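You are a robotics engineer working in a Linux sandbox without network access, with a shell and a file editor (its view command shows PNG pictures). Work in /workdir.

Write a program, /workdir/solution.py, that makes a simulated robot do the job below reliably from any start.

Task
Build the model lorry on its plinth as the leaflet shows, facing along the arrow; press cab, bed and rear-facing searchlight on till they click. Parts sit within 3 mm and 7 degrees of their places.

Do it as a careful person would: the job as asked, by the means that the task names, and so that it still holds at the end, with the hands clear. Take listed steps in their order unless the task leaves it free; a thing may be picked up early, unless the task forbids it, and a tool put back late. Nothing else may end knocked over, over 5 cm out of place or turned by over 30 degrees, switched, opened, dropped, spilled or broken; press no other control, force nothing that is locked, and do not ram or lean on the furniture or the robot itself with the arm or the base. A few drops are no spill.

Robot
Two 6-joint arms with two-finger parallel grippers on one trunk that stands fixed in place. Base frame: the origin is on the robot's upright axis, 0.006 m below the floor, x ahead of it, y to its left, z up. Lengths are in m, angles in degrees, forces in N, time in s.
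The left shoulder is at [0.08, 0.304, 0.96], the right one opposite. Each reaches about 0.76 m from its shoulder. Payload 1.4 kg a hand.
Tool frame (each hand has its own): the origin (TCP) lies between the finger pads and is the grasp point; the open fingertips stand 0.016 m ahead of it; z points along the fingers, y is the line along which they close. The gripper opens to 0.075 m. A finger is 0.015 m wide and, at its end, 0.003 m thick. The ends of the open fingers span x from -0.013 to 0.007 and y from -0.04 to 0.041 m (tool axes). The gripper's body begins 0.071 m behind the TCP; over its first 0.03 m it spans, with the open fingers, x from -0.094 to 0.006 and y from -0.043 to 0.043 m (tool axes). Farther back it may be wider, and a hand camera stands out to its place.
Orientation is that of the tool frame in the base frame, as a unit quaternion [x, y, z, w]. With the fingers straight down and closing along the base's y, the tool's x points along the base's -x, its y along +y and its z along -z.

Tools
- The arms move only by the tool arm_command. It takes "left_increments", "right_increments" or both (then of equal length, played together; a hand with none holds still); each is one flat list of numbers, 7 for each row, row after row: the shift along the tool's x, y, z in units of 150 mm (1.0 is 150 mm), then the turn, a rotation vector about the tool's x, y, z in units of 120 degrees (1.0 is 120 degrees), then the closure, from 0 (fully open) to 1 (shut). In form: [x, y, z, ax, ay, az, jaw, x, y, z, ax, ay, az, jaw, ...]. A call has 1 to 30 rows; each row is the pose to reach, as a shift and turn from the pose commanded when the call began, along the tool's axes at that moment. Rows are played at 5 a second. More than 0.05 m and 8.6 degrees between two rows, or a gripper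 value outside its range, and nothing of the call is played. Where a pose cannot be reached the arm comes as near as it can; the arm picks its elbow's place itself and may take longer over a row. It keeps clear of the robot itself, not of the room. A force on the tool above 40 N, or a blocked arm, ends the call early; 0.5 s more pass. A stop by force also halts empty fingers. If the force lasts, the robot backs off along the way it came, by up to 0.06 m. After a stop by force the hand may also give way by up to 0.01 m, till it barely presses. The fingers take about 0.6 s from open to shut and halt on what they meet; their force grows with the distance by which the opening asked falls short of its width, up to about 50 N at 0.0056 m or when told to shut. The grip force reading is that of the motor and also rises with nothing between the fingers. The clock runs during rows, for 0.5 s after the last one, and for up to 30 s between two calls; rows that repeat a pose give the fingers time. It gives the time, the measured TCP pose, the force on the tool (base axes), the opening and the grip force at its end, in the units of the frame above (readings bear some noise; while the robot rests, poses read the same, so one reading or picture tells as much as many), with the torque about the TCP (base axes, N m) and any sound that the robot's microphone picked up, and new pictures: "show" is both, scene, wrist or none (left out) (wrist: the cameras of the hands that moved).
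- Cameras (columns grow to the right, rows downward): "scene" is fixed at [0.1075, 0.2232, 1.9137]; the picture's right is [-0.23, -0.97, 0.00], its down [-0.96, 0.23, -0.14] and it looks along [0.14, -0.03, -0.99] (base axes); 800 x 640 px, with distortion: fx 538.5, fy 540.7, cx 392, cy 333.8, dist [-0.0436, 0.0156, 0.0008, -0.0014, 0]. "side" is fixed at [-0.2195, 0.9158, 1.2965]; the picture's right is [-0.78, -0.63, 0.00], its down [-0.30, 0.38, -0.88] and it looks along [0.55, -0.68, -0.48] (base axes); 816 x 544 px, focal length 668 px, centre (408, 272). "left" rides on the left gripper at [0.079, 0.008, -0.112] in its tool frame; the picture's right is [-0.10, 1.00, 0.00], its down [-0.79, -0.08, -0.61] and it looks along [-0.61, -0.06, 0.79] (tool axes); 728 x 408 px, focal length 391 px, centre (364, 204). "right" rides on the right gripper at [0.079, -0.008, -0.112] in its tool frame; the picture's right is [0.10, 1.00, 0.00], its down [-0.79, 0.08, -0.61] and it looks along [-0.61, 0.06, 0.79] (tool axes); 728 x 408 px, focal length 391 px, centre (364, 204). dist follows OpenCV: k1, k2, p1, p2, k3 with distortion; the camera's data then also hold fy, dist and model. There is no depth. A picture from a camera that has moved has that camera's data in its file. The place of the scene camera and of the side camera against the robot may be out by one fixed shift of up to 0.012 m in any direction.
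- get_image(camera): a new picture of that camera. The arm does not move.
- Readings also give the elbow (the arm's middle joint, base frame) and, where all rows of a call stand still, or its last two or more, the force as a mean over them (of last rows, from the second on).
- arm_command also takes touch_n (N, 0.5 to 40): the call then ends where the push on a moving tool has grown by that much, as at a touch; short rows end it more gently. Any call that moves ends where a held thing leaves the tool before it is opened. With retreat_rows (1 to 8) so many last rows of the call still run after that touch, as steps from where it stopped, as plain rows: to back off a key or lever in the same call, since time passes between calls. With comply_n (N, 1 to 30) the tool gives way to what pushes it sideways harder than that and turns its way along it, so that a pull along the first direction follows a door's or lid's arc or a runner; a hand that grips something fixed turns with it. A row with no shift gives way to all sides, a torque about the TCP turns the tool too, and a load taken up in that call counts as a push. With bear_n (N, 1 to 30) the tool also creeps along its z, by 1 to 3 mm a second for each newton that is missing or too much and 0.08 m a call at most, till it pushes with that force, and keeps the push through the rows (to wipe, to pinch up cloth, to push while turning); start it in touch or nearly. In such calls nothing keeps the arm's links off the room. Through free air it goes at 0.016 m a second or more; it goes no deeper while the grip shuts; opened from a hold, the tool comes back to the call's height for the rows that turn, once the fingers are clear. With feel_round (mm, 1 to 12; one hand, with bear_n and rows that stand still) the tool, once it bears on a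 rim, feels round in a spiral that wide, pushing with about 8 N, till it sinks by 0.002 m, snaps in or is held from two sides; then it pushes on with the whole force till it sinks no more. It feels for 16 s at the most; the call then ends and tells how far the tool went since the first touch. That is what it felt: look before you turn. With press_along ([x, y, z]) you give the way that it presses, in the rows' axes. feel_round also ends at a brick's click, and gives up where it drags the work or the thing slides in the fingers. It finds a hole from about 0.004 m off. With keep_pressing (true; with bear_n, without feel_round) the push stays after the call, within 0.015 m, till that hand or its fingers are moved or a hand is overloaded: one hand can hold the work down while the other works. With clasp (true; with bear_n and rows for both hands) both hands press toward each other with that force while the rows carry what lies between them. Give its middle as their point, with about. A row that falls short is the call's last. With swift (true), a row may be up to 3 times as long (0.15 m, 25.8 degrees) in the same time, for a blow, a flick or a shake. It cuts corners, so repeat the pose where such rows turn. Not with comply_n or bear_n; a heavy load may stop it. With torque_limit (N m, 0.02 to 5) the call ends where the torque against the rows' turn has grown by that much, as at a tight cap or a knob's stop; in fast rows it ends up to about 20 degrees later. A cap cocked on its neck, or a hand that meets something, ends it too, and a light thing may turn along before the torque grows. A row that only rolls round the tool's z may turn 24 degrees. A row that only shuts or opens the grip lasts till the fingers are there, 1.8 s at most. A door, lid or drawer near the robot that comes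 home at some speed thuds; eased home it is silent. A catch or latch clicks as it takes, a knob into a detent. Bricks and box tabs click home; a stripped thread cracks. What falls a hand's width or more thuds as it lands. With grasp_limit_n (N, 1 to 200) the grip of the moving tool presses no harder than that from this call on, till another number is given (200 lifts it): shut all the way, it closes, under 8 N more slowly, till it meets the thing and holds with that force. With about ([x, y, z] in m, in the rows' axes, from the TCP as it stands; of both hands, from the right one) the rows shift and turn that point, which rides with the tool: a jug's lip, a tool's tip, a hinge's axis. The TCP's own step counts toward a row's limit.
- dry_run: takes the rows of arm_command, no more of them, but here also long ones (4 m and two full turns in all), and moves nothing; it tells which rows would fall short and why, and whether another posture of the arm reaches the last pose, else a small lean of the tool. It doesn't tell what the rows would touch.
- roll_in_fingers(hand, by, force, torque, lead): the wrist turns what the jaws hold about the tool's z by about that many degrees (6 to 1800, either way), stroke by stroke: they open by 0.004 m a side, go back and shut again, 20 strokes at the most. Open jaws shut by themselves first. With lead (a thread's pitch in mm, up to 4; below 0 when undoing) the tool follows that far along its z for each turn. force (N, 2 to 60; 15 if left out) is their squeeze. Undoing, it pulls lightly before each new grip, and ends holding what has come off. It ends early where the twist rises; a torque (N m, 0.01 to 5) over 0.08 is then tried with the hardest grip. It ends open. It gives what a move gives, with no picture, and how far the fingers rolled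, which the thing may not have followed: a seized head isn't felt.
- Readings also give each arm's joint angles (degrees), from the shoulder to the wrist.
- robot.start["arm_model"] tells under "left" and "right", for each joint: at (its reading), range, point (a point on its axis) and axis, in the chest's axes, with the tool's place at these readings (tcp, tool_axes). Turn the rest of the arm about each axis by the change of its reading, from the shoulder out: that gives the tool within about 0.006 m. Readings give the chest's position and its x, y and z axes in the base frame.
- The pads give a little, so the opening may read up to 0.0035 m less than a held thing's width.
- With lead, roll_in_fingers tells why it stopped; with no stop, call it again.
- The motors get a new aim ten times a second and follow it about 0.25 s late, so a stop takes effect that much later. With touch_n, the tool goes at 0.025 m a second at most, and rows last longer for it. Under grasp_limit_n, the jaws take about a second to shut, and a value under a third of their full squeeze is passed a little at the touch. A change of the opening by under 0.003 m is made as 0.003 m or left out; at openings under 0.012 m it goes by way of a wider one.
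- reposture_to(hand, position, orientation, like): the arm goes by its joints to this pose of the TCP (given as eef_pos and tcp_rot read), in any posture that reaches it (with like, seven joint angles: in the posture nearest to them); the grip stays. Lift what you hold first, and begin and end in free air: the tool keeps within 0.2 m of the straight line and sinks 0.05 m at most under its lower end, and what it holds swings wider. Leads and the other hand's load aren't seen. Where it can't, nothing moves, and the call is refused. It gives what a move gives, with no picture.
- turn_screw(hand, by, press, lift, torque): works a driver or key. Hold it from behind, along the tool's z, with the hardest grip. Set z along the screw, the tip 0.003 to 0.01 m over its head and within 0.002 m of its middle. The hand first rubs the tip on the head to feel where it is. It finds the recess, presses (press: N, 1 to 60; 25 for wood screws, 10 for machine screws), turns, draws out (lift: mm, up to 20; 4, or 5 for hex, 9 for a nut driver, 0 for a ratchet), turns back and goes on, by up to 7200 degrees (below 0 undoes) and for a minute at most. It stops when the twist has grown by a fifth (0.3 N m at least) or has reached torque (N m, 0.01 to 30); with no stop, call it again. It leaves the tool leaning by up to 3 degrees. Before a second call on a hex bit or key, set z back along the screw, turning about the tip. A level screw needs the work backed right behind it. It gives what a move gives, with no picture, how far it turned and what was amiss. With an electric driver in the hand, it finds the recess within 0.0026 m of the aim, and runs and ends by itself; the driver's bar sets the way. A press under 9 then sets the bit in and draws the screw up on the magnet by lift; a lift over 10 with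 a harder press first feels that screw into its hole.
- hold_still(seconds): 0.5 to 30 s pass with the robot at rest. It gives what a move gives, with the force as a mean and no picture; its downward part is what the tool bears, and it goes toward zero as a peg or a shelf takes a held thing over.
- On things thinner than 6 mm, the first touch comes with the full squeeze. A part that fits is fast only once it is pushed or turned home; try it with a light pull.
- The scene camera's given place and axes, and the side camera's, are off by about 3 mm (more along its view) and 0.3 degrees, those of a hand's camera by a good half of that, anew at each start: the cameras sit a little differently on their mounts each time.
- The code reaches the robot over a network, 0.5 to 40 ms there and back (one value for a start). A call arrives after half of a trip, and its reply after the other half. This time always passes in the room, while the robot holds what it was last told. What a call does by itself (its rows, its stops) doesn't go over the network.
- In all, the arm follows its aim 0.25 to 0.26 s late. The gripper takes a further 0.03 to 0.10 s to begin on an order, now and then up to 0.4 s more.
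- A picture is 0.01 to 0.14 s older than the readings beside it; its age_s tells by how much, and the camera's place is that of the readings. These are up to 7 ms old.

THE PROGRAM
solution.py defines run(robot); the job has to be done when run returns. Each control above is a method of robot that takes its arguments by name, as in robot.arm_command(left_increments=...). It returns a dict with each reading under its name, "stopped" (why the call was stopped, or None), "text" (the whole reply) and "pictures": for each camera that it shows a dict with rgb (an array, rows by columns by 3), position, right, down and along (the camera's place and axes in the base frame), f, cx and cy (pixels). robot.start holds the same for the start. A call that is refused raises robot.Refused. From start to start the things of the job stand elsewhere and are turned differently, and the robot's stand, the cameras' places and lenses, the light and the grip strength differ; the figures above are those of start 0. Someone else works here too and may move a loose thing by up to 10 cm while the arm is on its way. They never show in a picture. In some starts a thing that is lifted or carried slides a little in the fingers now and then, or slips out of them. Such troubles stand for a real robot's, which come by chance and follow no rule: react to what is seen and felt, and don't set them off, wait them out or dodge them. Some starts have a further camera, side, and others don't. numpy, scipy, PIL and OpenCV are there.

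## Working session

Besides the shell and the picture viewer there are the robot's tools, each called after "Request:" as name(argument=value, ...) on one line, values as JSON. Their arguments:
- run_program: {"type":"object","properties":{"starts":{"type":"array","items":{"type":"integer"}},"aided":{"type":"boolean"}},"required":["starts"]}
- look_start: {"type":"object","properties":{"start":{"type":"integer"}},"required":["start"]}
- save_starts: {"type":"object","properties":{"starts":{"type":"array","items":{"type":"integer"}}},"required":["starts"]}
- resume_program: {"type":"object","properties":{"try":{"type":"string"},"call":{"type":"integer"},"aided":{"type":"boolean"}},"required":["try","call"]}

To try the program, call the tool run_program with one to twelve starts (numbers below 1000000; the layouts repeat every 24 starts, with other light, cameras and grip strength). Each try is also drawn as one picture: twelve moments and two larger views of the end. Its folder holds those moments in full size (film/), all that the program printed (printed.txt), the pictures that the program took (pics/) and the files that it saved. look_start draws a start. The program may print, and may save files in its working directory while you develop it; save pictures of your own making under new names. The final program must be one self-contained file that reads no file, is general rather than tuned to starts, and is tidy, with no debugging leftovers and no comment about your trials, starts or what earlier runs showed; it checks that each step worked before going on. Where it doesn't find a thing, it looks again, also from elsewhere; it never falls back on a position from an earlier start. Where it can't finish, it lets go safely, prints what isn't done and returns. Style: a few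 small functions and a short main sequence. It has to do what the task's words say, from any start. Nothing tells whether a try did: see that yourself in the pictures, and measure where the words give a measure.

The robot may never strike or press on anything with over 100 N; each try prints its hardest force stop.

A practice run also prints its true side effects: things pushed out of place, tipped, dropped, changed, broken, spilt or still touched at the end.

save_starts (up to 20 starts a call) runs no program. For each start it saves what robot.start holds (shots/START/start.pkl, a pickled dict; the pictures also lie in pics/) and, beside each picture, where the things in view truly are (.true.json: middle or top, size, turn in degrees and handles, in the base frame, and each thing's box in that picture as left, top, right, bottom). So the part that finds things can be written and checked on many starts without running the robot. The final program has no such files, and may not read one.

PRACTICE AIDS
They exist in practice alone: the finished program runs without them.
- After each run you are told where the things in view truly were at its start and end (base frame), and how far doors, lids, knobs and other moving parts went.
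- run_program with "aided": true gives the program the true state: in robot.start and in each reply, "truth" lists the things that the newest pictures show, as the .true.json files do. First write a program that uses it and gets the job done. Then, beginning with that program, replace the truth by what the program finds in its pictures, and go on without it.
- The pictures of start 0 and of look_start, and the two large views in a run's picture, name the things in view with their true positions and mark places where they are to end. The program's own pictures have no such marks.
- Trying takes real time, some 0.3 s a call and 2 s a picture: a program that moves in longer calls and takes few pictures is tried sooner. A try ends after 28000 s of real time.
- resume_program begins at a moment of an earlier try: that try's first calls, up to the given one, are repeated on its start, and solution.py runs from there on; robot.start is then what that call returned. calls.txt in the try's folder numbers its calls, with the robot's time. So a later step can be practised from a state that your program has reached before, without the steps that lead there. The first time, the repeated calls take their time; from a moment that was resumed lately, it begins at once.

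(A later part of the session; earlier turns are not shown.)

```bash
cd /workdir && ls && wc -l src/*.py && cat src/b_parts.py
```

```text
all4.sh
an1.py
an10.py
an11.py
an12.py
an13.py
an14.py
an2.py
an3.py
an4.py
an5.py
an6.py
an7.py
an8.py
an9.py
avg.py
ba.py
ba2.py
base0.py
bm.py
bm1.pkl
bm2.pkl
build.py
cal0.py
cal1.py
cal2.py
cal3.py
cal4.py
cal5.py
cal6.py
cal7.py
crop.py
db.pkl
dev.py
dims.json
dims2.json
ed.py
ex1.py
ex2.py
ex3.py
ex4.py
ex5.py
ex6.py
exp_block.py
exp_drop.py
exp_rep.py
exp_weak.py
exp_wheel.py
fing.py
fp.py
held.py
hv.py
ins.py
jd.py
jq.py
k0.py
k1.py
lay.py
lf.py
lf2.py
lg.py
lv.py
mkbench.py
mkdb.py
mont.py
newfit.py
o1
o2
obs1.pkl
obs2.pkl
obs_14_0.pkl
obs_14_1.pkl
obs_14_14.pkl
obs_14_19.pkl
obs_14_2.pkl
obs_14_5.pkl
obs_14_8.pkl
obs_14_9.pkl
off.py
ortho.py
ov.py
pics
plot.py
pm.py
pm2.py
reach.py
rp.py
runs
shots
show.py
sm.py
solution.py
src
src_013
src_014
src_015
src_018
src_019
src_030
src_032
src_039
src_043
stand.py
stand2.py
start0
sync.py
t1.py
t10.py
t11.py
t12.py
t13.py
t14.py
t15.py
t16.py
t17.py
t18.py
t19.py
t2.py
t20.py
t21.py
t22.py
t23.py
t24.py
t25.py
t3.py
t30.py
t31.py
t32.py
t33.py
t34.py
t35.py
t36.py
t4.py
t4b.py
t4c.py
t5.py
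t6.py
t7.py
t8.py
t9.py
tracer.py
unused.py
v
variants.txt
views.py
vw.py
w4.py
why.py
x1.py
x2.py
x3.py
zv.py
   209 src/a_geo.py
   172 src/b_parts.py
   312 src/c_vision.py
   105 src/d_frames.py
   328 src/e_arm.py
   120 src/f_bench.py
   357 src/g_plan.py
   186 src/h_look.py
   482 src/i_work.py
    11 src/z_main.py
  2282 total
# ---------------------------------------------------------------- the things

TABLE = np.array([0.92, 0.92, 0.92])
GREEN, WOOD, BLACK, IRON = (0.42, 0.56, 0.35), (1.08, 0.9, 0.68), (0.24, 0.24, 0.24), (0.33, 0.33, 0.32)
FELT, BROWN, OAK, GREY = (0.76, 0.72, 0.65), (0.6, 0.4, 0.33), (0.82, 0.6, 0.4), (0.68, 0.72, 0.72)
WHITE, CREAM, BRASS, GLASS = (1.2, 1.2, 1.2), (1.15, 1.13, 0.98), (0.9, 0.7, 0.35), (0.95, 1.08, 1.2)
RED, BLUE, SHADE = (0.9, 0.3, 0.28), (0.33, 0.52, 1.0), (0.15, 0.25, 0.12)
AXLES = (78, -38, -86)
PLINTH_TOP = 12.5
WIDEST = 75.0
HALF_TURN = (SAME, turn(Z, 180))
SLOTS = [shift(0, y, 22) for y in (-36, 0, 36)]
LEAFLET_INK = """12232222222232122320 11111211122111221012 10021101221002110012 25675133711787103711
                 14311244423645214565 11112221122211134443 21113210131101221123 11411117111342111511
                 11466236543762153421 22464355555554255531 21132311131133111111 12541113112799268772
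                 26651136415975269782 46672355521211111111"""


class Kind:
    """A shape, the ways it can lie or lean on something, the poses that look the same, and the ways to grip it."""

    def __init__(self, name, solids, ups=(Z,), twins=(SAME,), grips=()):
        self.name, self.shape, self.twins = name, Shape(solids), np.array(twins)
        self.rests = [self.resting(np.array(up) / norm(up)) for up in ups]
        self.tilts = [self.resting((turn(Z, 137.5 * k) @ turn(X, np.degrees(np.arccos(1 - (k + 0.5) / 40))))[:3, 2]) for k in range(80)]
        self.grips = grips

    def resting(self, up):
        axis = np.cross(up, Z) if abs(up[2]) < 1 else X
        T = turn(axis / norm(axis), np.degrees(np.arccos(up[2])))
        x, y, _ = apply(T, self.shape.hull.centre)
        return shift(-x, -y, -apply(T, self.shape.hull.points)[:, 2].min()) @ T


class Grip:
    def __init__(self, tool, width, cost, ease=13):
        self.tool, self.width, self.cost, self.opening = tool, width, cost, min(width + ease, WIDEST)


def pinches(point, axis, width, depth, cost=0.0, leans=np.arange(-180, 180, 7.5)):
    """Grips that close along the axis, with the fingertips `depth` beyond the point."""
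    inward = X if axis[2] else -Z
    square = pose(np.c_[np.cross(axis, inward), axis, inward])
    return [Grip(shift(*point) @ turn(axis, lean) @ square @ side @ shift(1, 0, depth - 16), width, cost)
            for lean in leans for side in HALF_TURN]


def plinth():
    solids = [rounded(both(139.7), both(67.7), (-PLINTH_TOP, -0.2), 3.9, BROWN), box(both(134), both(62), (-0.2, 0), FELT),
              box((-5, 24.8), both(4.1, 44), (0, 0.1), WHITE), prism([(24.8, 33.8), (24.8, 54.2), (45.2, 44)], (0, 0.1), WHITE)]
    for x, s in itertools.product(AXLES, (1, -1)):
        solids += [box(both(16.7, x), (s * 50.1, s * 53.9), (0, 3.1), WOOD)]
        solids += [box((x + k * 12.9, x + k * 16.7), (s * 35.1, s * 50.1), (0, 3.1), WOOD) for k in (1, -1)]
    return Kind("plinth", solids)


def axle():
    solids = [lathe([(5.9, -27), (5.9, 27)], BLACK, turn(X, 90))]
    for T in (turn(X, 90), turn(X, -90)):
        solids += [lathe([(9.4, 27), (9.4, 35.2)], BLACK, T), lathe([(18.5, 35.2), (21, 37.7), (21, 46.4), (18.5, 49)], BLACK, T)]
    twins = [side @ turn(Y, a) for side in HALF_TURN for a in range(0, 360, 10)]
    grips = pinches((0, 0, 0), X, 12, 12, leans=range(-50, 51, 10)) + pinches((0, 0, 0), X, 12, 4.5, 4, range(-40, 41, 20))
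    by_wheel = [Grip(grip.tool, grip.width, 3, 26) for grip in pinches((0, 42.1, 15.5), Y, 13.8, 2.8, leans=(-30, 0, 30))]
    return Kind("axle", solids, (Z, Y), twins, grips[::2] + by_wheel)


def chassis():
    solids = [rounded((-111.8, 118.4), both(25.05), (-13.6, 0), 1.65, IRON), box((118.4, 124), both(39.8), (-11.6, -5.3), IRON)]
    solids += [tenon(both(long, x), both(wide), (0, 8.1), 1.45, WOOD)
               for x, long, wide in ((-58, 30.1, 8.05), (28.3, 8.05, 14.05), (75.9, 12.05, 7.05), (107.4, 2.55, 11.05))]
    wing = [(12.3, -8.1), (48.4, -8), (61.3, 3.9), (78.45, 9), (96.7, 4.8), (106.3, -6.1)]
    for s in (1, -1):
        solids += [Solid([(x, s * y, z - d) for x, z in ends for y in (25, 50) for d in (0, 1.75)], GREEN)
                   for ends in zip(wing, wing[1:])]
        solids += [box((x + k * 6.9, x + k * 13.1), (s * 15.2, s * 25.2), (-25, -13.6), BLACK) for x in AXLES for k in (1, -1)]
    grips = pinches((-2, 0, -6.3), Y, 50, 7) + pinches((3, 0, -5.5), Y, 50, 4, 1) + pinches((28.35, 0, 4), X, 16, 1.5, 5)
    return Kind("chassis", solids, (Z, -Z), grips=grips)


def bonnet():
    solids = [rounded(both(23.5), both(19.95), (0, 35.7), 5.2, GREEN), box(both(22), both(0.8), (35.7, 36.1), IRON),
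              box(both(12.2), both(7.2), (-0.1, 0), SHADE)]
    solids += [box(both(0.8, 5 * k), (s * 19.95, s * 20.15), (11.4, 25.6), BLACK) for k in range(-3, 4) for s in (1, -1)]
    grips = pinches((0, 0, 23), Y, 40, 7) + pinches((0, 0, 23), X, 47, 7) + pinches((0, 0, 17.9), Z, 36, 8, 1)
    grips += pinches((0, 0, 27), Y, 40, 3, 2, range(-52, 53, 4)) + pinches((0, 0, 27), X, 47, 3, 2, range(-52, 53, 4))
    return Kind("bonnet", solids, (Z, X, Y, -Z), HALF_TURN, grips)


def radiator():
    solids = [rounded(both(7.1), both(21.1), (0, 40.3), 3.3, GREEN), lathe([(2.6, 40.3), (2.6, 42.8)], BRASS, facets=12),
              box((7.1, 7.4), both(15), (5.3, 33.8), (0.5, 0.5, 0.5))]
    for T in (shift(0, y, 25.8) @ turn(Y, 90) for y in both(26)):
        solids += [lathe([(5.1, 1.3), (5.1, 9.8)], BLACK, T, 12), lathe([(4.9, 9.8), (4.9, 10.3)], CREAM, T, 12)]
    grips = pinches((-1, 0, 35.5), Y, 42.2, 3.5) + pinches((5, 0, 25.8), Y, 62.2, 9, 1) + pinches((0, 0, 26), X, 14.8, 8)
    grips += pinches((-4, 0, 31), Y, 42.2, 1.5, 2) + pinches((5.5, 0, 25.8), Y, 62.2, 4, 2.5)
    grips += [grip for y in both(27.2) for grip in pinches((5.6, y, 22), X, 9, 0, 9)]
    return Kind("radiator", solids, (Z, X, (-1, 0, 0.15), -Z), grips=grips)


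def cab():
    solids = [rounded(both(23), both(29), (0, 62.2), 3.1, GREEN), rounded((-24.1, 27), both(29.5), (61.2, 66), 2.2, IRON),
              box(both(8.2), both(14.2), (-0.1, 0), SHADE)]
    for s in (1, -1):
        solids += [box((-10.2, 16.7), (s * 29, s * 29.2), (37.9, 57.3), GLASS), box((23, 23.2), (s * 1.5, s * 24.2), (40, 57), GLASS)]
        solids += [prism([(0, 10.5), (-2.9, 0), (2.9, 0)], both(0.2), RED, shift(3, s * 29, 20) @ turn(X, 90) @ turn(Z, a))
                   for a in range(0, 360, 72)]
    grips = pinches((0, 0, 36), Y, 59, 10) + pinches((-8, 0, 44), Y, 59, 7, 1) + pinches((1.5, 0, 56), X, 51.2, 8, 2)
    grips += pinches((-13, 0, 33), Z, 66.2, 7, 3)
    return Kind("cab", solids, ((-1, 0, 0.07), Z, X, Y, -Y, -Z), grips=grips)


def bed():
    solids = [box(both(59.5), both(47.15), (11.5, 16.1), WOOD), box((54.1, 59.6), both(46.95), (16.1, 50), GREEN),
              box(both(52.5), both(23.3), (0, 11.5), BLACK), box(both(11.85, 23.65), both(11.85), (16.1, 32), GREEN),
              tenon(both(5, 23.65), both(5), (32, 40.4), 1.4, WOOD), lathe([(4, 16.1), (4, 32.5), (2.8, 34.5)], WOOD, shift(-18.55), 12)]
    posts = [(x, y) for x in ((46.05, 54.1), (-48.4, -40.5)) for y in ((34.45, 37.15), (43.4, 47.05))]
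    posts += [((-59.5, -48.4), (34.3, 47.05)), ((-59.5, -57.15), (26.5, 34.3)), ((-50.85, -48.4), (26.5, 34.3))]
    solids += [box(x, s * np.array(y), (16.1, 32.15), BLACK) for x, y in posts for s in (1, -1)]
    grips = pinches((23.5, 0, 27), Y, 24, 7) + pinches((23.5, 0, 27), X, 24, 7) + pinches((0, 0, 5), Y, 47, 3, 2)
    grips += [grip for y in both(33) for grip in pinches((56.85, y, 43), X, 5.5, 4, 15)]
    return Kind("bed", solids, (Z, (0.16, 0, -1), -X, Y, -Y), grips=grips)


def spare():
    solids = [lathe([(20.2, -5), (20.8, -4.4), (20.8, 4.4), (20.2, 5)], BLACK), lathe([(12.1, -5.1), (12.1, 5.1)], GREEN),
              lathe([(6, -6.9), (6, 6.9)], GREEN, facets=12), lathe([(4.6, -7), (4.6, 7)], (0.1, 0.14, 0.08), facets=12)]
    twins = [turn(Z, a) @ turn(X, b) for a in range(0, 360, 12) for b in (0, 180)]
    grips = pinches((0, 0, 0), Y, 42, 3, 0, range(-60, 61, 10)) + pinches((0, 0, 2), Y, 42, 1, 2, range(-60, 61, 4))
    return Kind("spare wheel", solids, (Z, X), twins, grips[::2])


def board(name, length):
    grips = pinches((0, 0, 6), Y, 5, 6, leans=range(-60, 61, 10))[::2] + pinches((length / 2 - 12, 0, 0), Z, 28, 1, 1)
    grips += pinches((length / 2 - 12, 0, 0), Z, 28, -0.7, 2, [s * lean for s in (1, -1) for lean in (66, 74, 106, 114)])
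    grips += pinches((0, 0, 9), X, length, 4, 3, range(-60, 61, 10))[::2] if length < WIDEST else []
    half = tenon(both(length / 2), both(2.5), (0, 14), 1.5, GREEN).points
    return Kind(name, [Solid([*half, *-half], GREEN)], (Y, Z), [*HALF_TURN, turn(X, 180), turn(Y, 180)], grips)


def searchlight():
    drum = shift(0, 0, 38.3) @ turn(Y, -50.5)
    solids = [rounded(both(12.05), both(12.05), (0, 12.3), 1.8, GREY), box(both(4.7), both(21), (12.3, 15.5), GREY),
              lathe([(16.6, -8.7), (16.6, 13.3)], GREY, drum), lathe([(17.15, 12.8), (17.15, 13.8)], BRASS, drum),
              lathe([(15.15, 13.3), (15.15, 13.85)], CREAM, drum), box(both(5.1), both(5.1), (-0.1, 0), IRON)]
    solids += [box(both(4.7), (s * 18, s * 21), (15.5, 43.2), GREY) for s in (1, -1)]
    grips = pinches((0, 0, 29), Y, 42, 10) + pinches((0, 0, 6), X, 24, 4, 2) + pinches((0, 0, 36), Y, 42, 1.5, 5)
    ups = (-1, 0, 0.13), Z, (1, 0, 0.29), (1, 0, -0.82), *[(x, s, 0.15) for x in (0, 1.1) for s in (1, -1)]
    return Kind("searchlight", solids, ups, grips=grips)


def block():
    ribs = [box(both(30), (y + s * 3.45, y + s * 10.8), (8, 17.3), OAK) for y in (-36, 0, 36) for s in (1, -1)]
    grips = pinches((0, 0, 11), X, 60, 6)
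    for y in both(45.5):
        grips += pinches((0, y, 8.5), X, 60, 2.5, 1) + pinches((0, y, 8.5), X, 60, 1.5, 8, (-49, -45, -41, 41, 45, 49))
    return Kind("slotted block", [box(both(30), both(50), (0, 8), OAK)] + ribs, grips=grips)


def rocked(degrees, pivot=-8):
    """How a board moves as it leans in a slot."""
    return shift(0, 0, pivot) @ turn(X, degrees) @ shift(0, 0, -pivot)


def bottle():
    return Kind("paint bottle", [lathe([(28, 0), (28, 100), (15, 120)], BLUE), lathe([(28.2, 25), (28.2, 80)], (1, 1.05, 1.2)),
                                 lathe([(16, 120), (16, 142)], WHITE)])


LEAFLET = Kind("leaflet", [box((0, 300), both(210), (-3, 0), WHITE)], ((0.885, 0, 0.466),))
SIDE_BOARD, TAIL_BOARD = board("side board", 100), board("tail board", 67)
```

```bash
cd /workdir && cp -r src src_046 && cat reach.py && cat rp.py && cat src/g_plan.py
```

```text
from rp import *
dev.trace=lambda *a:None
b,p,arm=replay('46_3028',60)
arm=b.arms[0]; arm.errors=np.r_[np.zeros(6),np.radians([0,0.03,0.03,0.48,0.4,0.4]),np.zeros(6)]
for t in b.things:
    if t.parent is b.table: t.local=shift(3000,0,0)@t.local
for name in sys.argv[1:] or ['axle','chassis','bonnet','radiator','cab','bed','spare wheel','searchlight','slotted block']:
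    t=b.all(name)[0]; keep=t.local
    for caution in (1,0.1):
        out=[]
        for a in b.arms: a.caution=caution; a.mishaps=[]
        for d in (680,700,720,740,760,780):
            n=0
            for yaw in range(0,360,30):
                r=np.sqrt(d*d-(960-b.table.T[2,3]-20)**2)
                t.local=inv(b.table.T)@shift(80+r,300,b.table.T[2,3])@turn(Z,yaw+7)@t.kind.rests[0]
                n+=np.isfinite(pick_costs(b,t)[0]).any()
            out.append(n)
        print(name.ljust(14),caution,*out)
    t.local=keep
from dev import *
import dev,json
class R: pass
def rdir(run): r,s=run.split('_'); return f'/workdir/runs/{int(r):03d}_start{s}'
def snaps(run): return [int(f[-8:-4]) for f in sorted(glob.glob(rdir(run)+'/ov/*.pkl'))]
def replay(run,call):
    d=rdir(run); S=snaps(run); call=max(c for c in S if c<=call); name,st=pickle.load(open(f'{d}/ov/{call:04d}.pkl','rb'))
    r=R(); r.start=pickle.load(open('/workdir/shots/0/start.pkl','rb')); b=Bench(r); F=b.belief.frames
    for f,(p,l) in zip(F,st['frames']): f.parent=None if p is None else F[p]; f.local=l
    b.belief.cov=st['cov']; b.ground=st['ground']
    for a,x in zip(b.arms,st['arms']): a.__dict__.update(x)
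    P=sorted([f for f in glob.glob(d+'/pics/*.png') if int(f.split('/')[-1].split('_')[0])>0],key=lambda f:int(f.split('/')[-1].split('_')[0]))
    f=P[S.index(call)]; assert name in f,(name,f); data=json.load(open(f[:-3]+'json')); data['rgb']=cv2.imread(f)[...,::-1]
    arm={'left':b.arms[0],'right':b.arms[1]}.get(name)
    return b,Picture(data,arm.camera if arm else b.overhead),arm
# ---------------------------------------------------------------- planning

FINGER_SKINS = [(Shape(f.solids[:2]).skin(6), Shape(f.solids[2:]).skin(16)) for f in FINGERS]
HAND_SKINS = [Shape([solid]).skin(spacing) for solid, spacing in zip(HAND.solids, (15, 20, 12, 7))]
LIMB_SKINS = {k: shape.skin(40) for k, shape in LIMBS.items()}
LIMB_SKINS[1] = LIMB_SKINS[1][LIMB_SKINS[1][:, 2] > 150]
GAZES = np.array([turn(Z, yaw) @ turn(Y, 90 + down) @ turn(Z, roll) for yaw, down, roll
                  in itertools.product(range(0, 360, 15), range(15, 86, 10), (0, 120, 150, 180, 210, 240))])


def hand_pieces(tools, gaps, caution=1):
    """The hand as (points, poses, padding) pieces."""
    pieces = [(points, tools, 4 * caution) for points in HAND_SKINS]
    for (tip, root), s in zip(FINGER_SKINS, (1, -1)):
        poses = tools.copy()
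        poses[:, :3, 3] += s * np.reshape(gaps, (-1, 1)) / 2 * tools[:, :3, 1]
        pieces += [(tip, poses, 0), (root, poses, 2 * caution)]
    return pieces


def least_gaps(pieces, obstacles, floor, enough):
    """For each pose, how near the pieces come to the obstacles and the floor, up to `enough`."""
    least = np.full(len(pieces[0][1]), float(enough))
    obstacles = [(shape, inv(T)) for shape, T in obstacles]
    for points, poses, padding in pieces:
        middle = (points.min(0) + points.max(0)) / 2
        middles, radius = poses[:, :3] @ np.r_[middle, 1], norm(points - middle, axis=1).max() + padding
        least = np.minimum(least, (poses[:, 2, :3] @ points.T).min(1) + poses[:, 2, 3] - floor - padding)
        for shape, back in obstacles:
            near = shape.hull.box_distance(apply(back, middles)) - radius < np.where(least > -8, least, -np.inf)
            if near.any():
                local = back @ poses[near]
                there = points @ local[:, :3, :3].transpose(0, 2, 1) + local[:, None, :3, 3]
                least[near] = np.minimum(least[near], shape.distance(there, least[near, None] + padding).min(1) - padding)
    return least


def clearance(bench, arm, joints, gaps, without=(), enough=30):
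    """How far the arm, with what it holds, stays from everything else in each posture."""
    links = link_poses(arm.base, joints)
    held = [each for thing in bench.on(arm) if thing not in without for each in (thing, *bench.on(thing))]
    pieces = hand_pieces(links[-1], gaps, arm.caution) + [(points, links[k], 10) for k, points in LIMB_SKINS.items()]
    pieces += [(skin_of(thing.kind), links[-1] @ inv(arm.T) @ thing.T, 0) for thing in held]
    room = least_gaps(pieces, bench.bodies([arm, *held, *without]), bench.table.T[2, 3], enough)
    near = (links[-1][:, 0, 3] < 340) & (room > 0)
    if near.any():
        as_read = link_poses(arm.base, joints[near] - arm.misreading(joints[near], -1, 1)[0])[-1]
        pieces = hand_pieces(as_read, np.broadcast_to(gaps, near.shape)[near])
        room[near] = np.minimum(room[near], least_gaps(pieces, [(TRUNK, SAME)], -np.inf, enough + 8) - 8)
    return room


def roomy_opening(bench, arm, tool, least):
    """The opening, from `least` upward, that leaves the fingers most room at a tool pose, as long as each step gains."""
    gaps = np.minimum(least + np.arange(0, 21, 4), WIDEST)
    tools = np.array([tool] * len(gaps))
    fingers = least_gaps(hand_pieces(tools, gaps)[len(HAND_SKINS):], bench.bodies(bench.arms), -np.inf, 14)
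    room = clearance(bench, arm, joints_for(arm.base, tools), gaps, enough=5)
    return gaps[np.cumprod((np.diff(fingers) > 0.8) & (room[1:] > room[0] - 0.3)).sum()]


@functools.cache
def skin_of(kind):
    return kind.shape.skin(10)


@functools.cache
def grips_of(kind):
    """The grips in which the hand touches the part with its pads alone."""
    tools, widths = np.array([g.tool for g in kind.grips]), np.array([g.width for g in kind.grips])
    bodies = [(kind.shape, SAME)] + [(SIDE_BOARD.shape, slot) for slot in SLOTS if kind.name == "slotted block"]
    room = np.min([least_gaps(hand_pieces(tools, widths + more), bodies, -np.inf, 3) for more in (6, 13)], 0)
    return [Grip(g.tool, g.width, g.cost + 3 - r) for g, r in zip(kind.grips, room) if r > 0.9]


def strain(arm, tools):
    """A cost that grows toward the ends of the joints' ranges and is infinite beyond."""
    room = arm.room(joints_for(arm.base, tools)) - arm.caution * np.array([3, 4, 14, 2, 3, 4])
    return np.where(room > 0, (6, 6, 24, 6, 6, 6) / (np.abs(room) + (2, 2, 5, 2, 2, 2)), np.inf).sum(-1)


def grip_strain(arm, tools):
    """The strain of working at these poses, with room to lift and to draw back.

    Costs are added for leaning, for past mishaps, and for one finger above the other far out, where the height is unsure.
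    """
    cost = (np.degrees(np.arccos(np.clip(-tools[..., 2, 2], -1, 1))) / 30) ** 2
    cost[cost > 8] = np.inf
    some = np.isfinite(cost)
    cost[some] += np.max([strain(arm, T) for T in (tools[some], shift(0, 0, 25) @ tools[some], tools[some] @ shift(0, 0, -25))], 0)
    cost += (tools[..., 2, 1] * norm(tools[..., :2, 3] - arm.base[:2], axis=-1) / 200) ** 2
    for T in arm.mishaps:
        cost[some] += 5 * np.exp(-(((tools[some] - T) * (2.5, 2.5, 2.5, 0.015)) ** 2).sum((1, 2)))
    return cost


def grip_costs(bench, thing, places, holds):
    """For each (arm, grip), the least cost of holding the thing at one of these places, and which place that is."""
    costs = np.full((len(holds), len(places)), np.inf)
    for arm in bench.arms:
        rows = np.array([k for k, hold in enumerate(holds) if hold[0] is arm], int)
        if len(rows):
            tools = places @ np.array([holds[k][1].tool for k in rows])[:, None]
            cost = grip_strain(arm, tools)
            some = np.isfinite(cost) & (cost <= cost.min(1, keepdims=True) + 4)
            shut, opened = np.array([(holds[k][1].width, holds[k][1].opening) for k in rows])[np.nonzero(some)[0]].T
            room = np.min([clearance(bench, arm, joints_for(arm.base, tools[some] @ shift(0, 0, -back)), gaps, [thing, *bench.arms], 15)
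                           for back, gaps in ((0, shut), (0, opened), (25, opened))], 0)
            cost[some] += np.where(room > 0.9, 8 / np.maximum(room, 0.9), np.inf)
            costs[rows] = np.where(some, cost, np.inf) + [[holds[k][1].cost] for k in rows]
    return costs.min(1), places[costs.argmin(1)]


def free_places(bench, thing):
    """Poses in which the thing could stand on bare table for a while, and a cost for the unsteady or cramped ones."""
    random, rests = np.random.default_rng(0), []
    for rest in thing.kind.rests:
        extent = np.ptp(apply(rest, thing.shape.hull.points), axis=0)
        if extent[2] < 4 * extent[:2].min() and (rest is thing.kind.rests[0] or rest is thing.rest or np.abs(rest[2, :3]).max() > 0.9999):
            rests.append((rest, 0.3 * (extent[2] / extent[:2].min()) ** 2))
    turned = np.array([turn(Z, yaw) @ rest for yaw in range(0, 360, 5) for rest, _ in rests])
    places, costs = np.resize(turned, (20000, 4, 4)), np.resize([cost for _, cost in rests], 20000)
    places[:, :3, 3] += random.uniform((200, -600, 0), (680, 600, 0), (len(places), 3)) + bench.table.T[2, 3] * Z
    inside = random.permutation(np.nonzero((bench.ground @ places[:, [0, 1, 3], 3].T).max(0) < -20)[0])
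    places, costs = places[inside], costs[inside]
    points = np.concatenate([apply(local, shape.skin(25)) for shape, local in bench.group(thing)[0]])
    room = least_gaps([(points, places, 0)], bench.bodies([thing, *bench.on(thing), *bench.arms]), -np.inf, 60)
    free = np.nonzero(room > 16)[0][:max(300, 250000 // len(thing.kind.twins) // len(grips_of(thing.kind)))]
    corners = (places[free] @ np.c_[points, np.ones(len(points))].T)[:, [0, 1, 3]]
    overhang = np.maximum((bench.ground @ corners).max((1, 2)), 0)
    return places[free], costs[free] + 30 / room[free] + (overhang / 15) ** 2 + norm(places[free, :3, 3] - thing.centre, axis=1) / 400


def rough_costs(bench, thing, places):
    """Like grip_costs for every place and hold, but with the table as the only obstacle."""
    grips = grips_of(thing.kind)
    costs = np.full((len(places), len(bench.arms), len(grips)), np.inf)
    _, examples, rest = np.unique(places[:, 2].round(3), axis=0, return_index=True, return_inverse=True)
    for twin in thing.kind.twins:
        tools = twin @ np.array([grip.tool for grip in grips])
        pieces = hand_pieces((places[examples, None] @ tools).reshape(-1, 4, 4), [grip.opening for grip in grips] * len(examples))
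        room = least_gaps(pieces, [], bench.table.T[2, 3], 15).reshape(len(examples), -1)[rest.ravel()]
        p, g = np.nonzero(room > 0.9)
        for k, arm in enumerate(bench.arms):
            costs[p, k, g] = np.minimum(costs[p, k, g], grip_strain(arm, places[p] @ tools[g]) + 8 / room[p, g])
    return (costs + [grip.cost + 0.3 for grip in grips]).reshape(len(places), costs.shape[1] * len(grips))


class Move:
    """An arm takes a thing that lies at `start` in a grip and brings it to `end`; `offer` is a move that holds it out at `start`."""

    def __init__(self, hold, start, end, final, offer=None):
        (self.arm, self.grip), self.start, self.end, self.final, self.offer = hold, start, end, final, offer


def holds_of(bench, thing):
    return list(itertools.product(bench.arms, grips_of(thing.kind)))


def easiest_costs(bench, thing, choices):
    """Like grip_costs for every hold, over (place, extra cost) choices."""
    holds = holds_of(bench, thing)
    costs, places = map(np.array, zip(*[grip_costs(bench, thing, place @ thing.kind.twins, holds) for place, _ in choices]))
    costs += [extra + np.zeros(len(holds)) for _, extra in choices]
    return costs.min(0), places[costs.argmin(0), np.arange(len(holds))]


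def pick_costs(bench, thing):
    """The costs of the holds where the thing is now; a board in its slot, and at a pinch anything, rocks to suit the fingers."""
    choices = [(thing.T, 0)]
    if thing.parent is bench.block and thing.local[2, 2] > 0.9:
        choices += [(thing.T @ rocked(rock), abs(rock) / 2) for rock in np.arange(-12, 13, 4) - np.degrees(rotvec(thing.local)[0])]
    elif bench.arms[0].caution < 1:
        closing = np.array([(thing.T @ grip.tool)[:3, 1] for _, grip in holds_of(bench, thing)])
        for pivot, rock in itertools.product((shift(*thing.centre) @ turn(Z, yaw) for yaw in range(0, 360, 36)), (9, 18)):
            choices.append((pivot @ turn(X, rock) @ inv(pivot) @ thing.T, np.where(np.abs(closing @ pivot[:3, 0]) < 0.33, rock, np.inf)))
    return easiest_costs(bench, thing, choices)


def seat_costs(bench, seat):
    return easiest_costs(bench, seat.part, [(seat.T @ slant, 1.5 * apart(slant, SAME)[1]) for slant in seat.slants])


def plan(bench, seat, regrip_cost=4):
    """The first move on the easiest way to the seat, which may set its part down to change grip or hand."""
    thing, twins, holds = seat.part, seat.part.kind.twins, holds_of(bench, seat.part)
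    (first, starts), (last, ends) = pick_costs(bench, thing), seat_costs(bench, seat)
    direct = (first + last).argmin()
    bound = first[direct] + last[direct]
    if bound > first.min() + last.min() + regrip_cost + 4:
        places, stay = free_places(bench, thing)
        costs = rough_costs(bench, thing, places)
        checked = {}
        while len(places) and len(checked) < 150:
            total, stops = cheapest_chain(first, costs, stay + regrip_cost, last)
            if total >= bound:
                break
            if all(stop in checked for stop in stops):
                trace("plan", thing, total, [(holds[k], places[p]) for p, k in stops])
                return Move(holds[stops[0][1]], starts[stops[0][1]], checked[stops[0]], False)
            for p, k in set(stops) - set(checked):
                (costs[p, k],), (checked[p, k],) = grip_costs(bench, thing, places[p] @ twins, [holds[k]])
    if np.isfinite(bound):
        trace("plan", thing, bound, [(holds[direct], ends[direct])])
        return Move(holds[direct], starts[direct], ends[direct], True)
    for _, g, t, given, taken in sorted(handovers(bench, thing, first, last), key=lambda option: option[0])[:60]:
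        if can_meet(bench, thing, holds[g], given, holds[t], taken):
            trace("plan", thing, _, [(holds[g], given @ inv(holds[g][1].tool)), (holds[t], taken @ inv(holds[t][1].tool)), (holds[t], ends[t])])
            offer = Move(holds[g], starts[g], given @ inv(holds[g][1].tool), False)
            return Move(holds[t], taken @ inv(holds[t][1].tool), ends[t], True, offer)
    raise dead_end(bench, f"no way to bring the {thing.name} to its place")


def dead_end(bench, message):
    """The trouble to raise where no plan is found; the next one may use narrower margins."""
    for arm in bench.arms:
        arm.caution *= 0.6
    return Trouble(message)


def handovers(bench, thing, first, last):
    """Ways to pass a thing from hand to hand: their cost, the numbers of the two holds, and the two tool poses."""
    holds, twins = holds_of(bench, thing), thing.kind.twins[::len(thing.kind.twins) // 8 + 1]
    tools, openings = np.array([grip.tool for _, grip in holds]), np.array([grip.opening for _, grip in holds])
    air = np.concatenate([shift(x, y, 190 + bench.table.T[2, 3]) @ GAZES for x in (330, 420) for y in (-90, 0, 90)])
    for giver in bench.arms:
        own, effort = np.array([arm is giver for arm, _ in holds]), grip_strain(giver, air)
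        easy, takers = np.argsort(effort)[:1200], np.repeat(np.nonzero(~own & np.isfinite(last))[0], len(twins))
        for g in sorted(np.nonzero(own & np.isfinite(first))[0], key=first.item)[:16] if len(takers) else ():
            takes, hand = inv(tools[g]) @ np.resize(twins, (len(takers), 4, 4)) @ tools[takers], hand_bodies(SAME, holds[g][1].width + 4)
            room = np.min([least_gaps(hand_pieces(takes, openings[takers] - less), hand, -np.inf, 15) for less in (0, 13)], 0)
            costs = first[g] + last[takers] + np.where(room > 3, 60 / np.maximum(room, 3), np.inf)
            for t in np.argsort(costs)[:min(np.isfinite(costs).sum(), 6)]:
                total = costs[t] + effort[easy] + grip_strain(bench.other(giver), air[easy] @ takes[t])
                if np.isfinite(total.min()):
                    yield total.min(), g, takers[t], air[easy][total.argmin()], air[easy][total.argmin()] @ takes[t]


def can_meet(bench, thing, giving, given, taking, taken):
    """Whether two holds have room at these tool poses, with both arms in place."""
    (giver, grip), (taker, other_grip) = giving, taking
    with giver.imagined_at(given, grip.width):
        return (clearance(bench, giver, joints_for(giver.base, given[None]), grip.width, [thing, taker])[0] > 25
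                and clearance(bench, taker, joints_for(taker.base, taken[None]), other_grip.opening, [thing])[0] > 2)


def plan_shift(bench, thing, seats):
    """The move to bare table from where the thing, or what it carries, will best go to these seats."""
    holds, (first, starts), (places, stay) = holds_of(bench, thing), pick_costs(bench, thing), free_places(bench, thing)
    if not np.isfinite(first).any():
        raise dead_end(bench, f"no hand gets at the {thing.name}")
    guess = stay + (first + rough_costs(bench, thing, places)).min(1)
    for seat in seats:
        guess += seat.effort(rough_costs(bench, seat.part, places @ inv(thing.T) @ seat.part.T), seat.outlook(bench)[1])
    best = np.inf, None
    for rank, p in enumerate(np.argsort(guess)[:min(np.isfinite(guess).sum(), 150)]):
        if best[0] < guess[p] + rank / 5:
            break
        costs, ends = grip_costs(bench, thing, places[p] @ thing.kind.twins, holds)
        k = (first + costs).argmin()
        with supposing({thing: (bench.table, inv(bench.table.T) @ places[p])}):
            total = first[k] + costs[k] + stay[p] + sum(seat.effort(*seat.outlook(bench)) for seat in seats)
        if total < best[0]:
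            best = total, Move(holds[k], starts[k], ends[k], False)
    trace("SHIFT", thing.name, best[0], rank if np.isfinite(guess).any() else None)
    if not best[1]:
        raise dead_end(bench, f"no better place for the {thing.name}")
    return best[1]


def plan_press(bench, part):
    """The move that only grips a part where it is, such that the arm can press down hard on it."""
    holds = holds_of(bench, part)
    costs = grip_costs(bench, part, part.T[None], holds)[0] - [arm.strength(part.T @ grip.tool) for arm, grip in holds]
    if not np.isfinite(costs).any():
        raise dead_end(bench, f"no hand gets at the {part.name}")
    return Move(holds[costs.argmin()], part.T, part.T, True)


def cheapest_chain(first, costs, stay, last):
    """The cheapest way by one to three places, and the (place, hold) pairs at which it sets down and takes up."""
    best, holding, steps = (np.inf, []), first, []
    for _ in range(3):
        arriving = holding + costs
        leaving = (arriving.min(1) + stay)[:, None] + costs
        holding = leaving.min(0)
        steps.append((arriving.argmin(1), leaving.argmin(0)))
        hold, stops = (holding + last).argmin(), []
        for arrived_with, left_from in steps[::-1]:
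            place = left_from[hold]
            stops = [(place, arrived_with[place]), (place, hold)] + stops
            hold = arrived_with[place]
        best = min(best, ((holding + last).min(), stops))
    return best


def paced(corners, step):
    """Joint angles from corner to corner, in steps that move the tool about as far as that turn of the shoulder."""
    return np.concatenate([np.linspace(a, b, int(np.abs((b - a) * (1, 1, 1, 0.7, 0.6, 0.45)).max() / step) + 2)[1:]
                           for a, b in itertools.pairwise(corners) if (a != b).any()])


def route(bench, arm, goal, margin, first_attempt):
    """The corners of a clear way to the goal; near its ends it may be as tight as they are."""
    start = arm.joints
    tight = np.minimum(clearance(bench, arm, np.array([start, goal]), arm.gap), margin) - 1.5
    random, best = np.random.default_rng(first_attempt), (-np.inf, None)
    for attempt in range(first_attempt, 70):
        rise = min(attempt, 4) * 40 if attempt < 5 else random.uniform(20, 200)
        vias = []
        for end, other in ((start, goal), (goal, start)):
            aside = random.normal(size=3) * (attempt >= 5) * min(4 * attempt, 70)
            via = joints_for(arm.base, shift(*aside[:2], rise) @ link_poses(arm.base, end)[-1])
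            via += (other - end) * random.uniform(0, 0.6, 6) * (random.random(6) < 0.3 * (attempt >= 12))
            vias.append(np.clip(via, LIMITS[0] + (0.1, 0.1, 0.3, 0.1, 0.1, 0.1), LIMITS[1] - 0.07) if attempt else end)
        path = paced([start, *vias, goal], 0.04)
        places = link_poses(arm.base, np.r_[[start], path])[-1][:, :3, 3]
        wanted = np.min([t + 0.15 * norm(places[1:] - end, axis=1) for t, end in zip(tight, places[[0, -1]])], 0)
        slack = (clearance(bench, arm, path, arm.gap, enough=margin) - np.minimum(wanted, margin)).min()
        best = max(best, (slack, [start, *vias, goal]), key=lambda pair: pair[0])
        if best[0] >= -0.005 * margin * attempt:
            return best[1]
    raise Trouble(f"no clear way for the {arm.side} arm")


def way_out(bench, arm, tool, ways):
    """The nearest pose on one of the straight ways from the tool pose at which the arm has room to travel."""
    best, lengths = (-np.inf, tool), np.arange(0, 80, 5)
    for rank, way in enumerate(ways):
        tools = np.array([shift(*way * length) @ tool for length in lengths])
        joints = joints_for(arm.base, tools)
        room = clearance(bench, arm, joints, arm.gap, enough=14)
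        in_reach = (arm.room(joints) > (0, 0, 8, 0, 0, 0)).all(1)
        fine = np.cumprod((in_reach & (room > min(room[0], 3) - 1)) | ((lengths <= 15) & (rank == 0)))
        worth = np.where(fine, room - 0.02 * np.abs(lengths - 25) - rank, -np.inf)
        best = max(best, (worth.max(), tools[worth.argmax()]), key=lambda pair: pair[0])
    return best[1]


def viewpoints(bench, arm, points, distance, prefer, margin=20, without=(), unlike=()):
    """Postures, best first, from which the hand's camera sees the points; `prefer` gives a cost for each direction of view."""
    target, mount = points.mean(0), arm.camera.local
    tools = np.concatenate([shift(*target) @ GAZES @ shift(0, 0, -distance * k) @ turn(Y, 25) @ shift(*-mount[:3, 3]) for k in (1, 1.25, 1.5, 1.75)])
    cost = np.concatenate([prefer(GAZES[:, :3, 2]) + k for k in (0, 1.5, 3, 4.5)]) + strain(arm, tools)
    joints, order = joints_for(arm.base, tools), np.zeros(0, int)
    cost += 0.4 * np.abs(joints - arm.joints).max(1) + tools[:, 2, 2] + sum(12 * np.exp(-norm(joints - other, axis=1)) for other in unlike)
    for some in np.array_split(np.argsort(cost)[:np.isfinite(cost).sum()], 10):
        if len(order) < 40 and len(some):
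            order = np.r_[order, some[clearance(bench, arm, joints[some], arm.gap, enough=margin) >= margin]][:40]
    others = bench.bodies([arm, *without])
    for k in order:
        eye = (tools[k] @ mount)[:3, 3]
        reach = norm(points - eye, axis=1)
        cost[k] += 6 * np.mean(cast(others, eye, (points - eye) / reach[:, None])[0] < reach - 3)
    return joints[order[np.argsort(cost[order])]]
```

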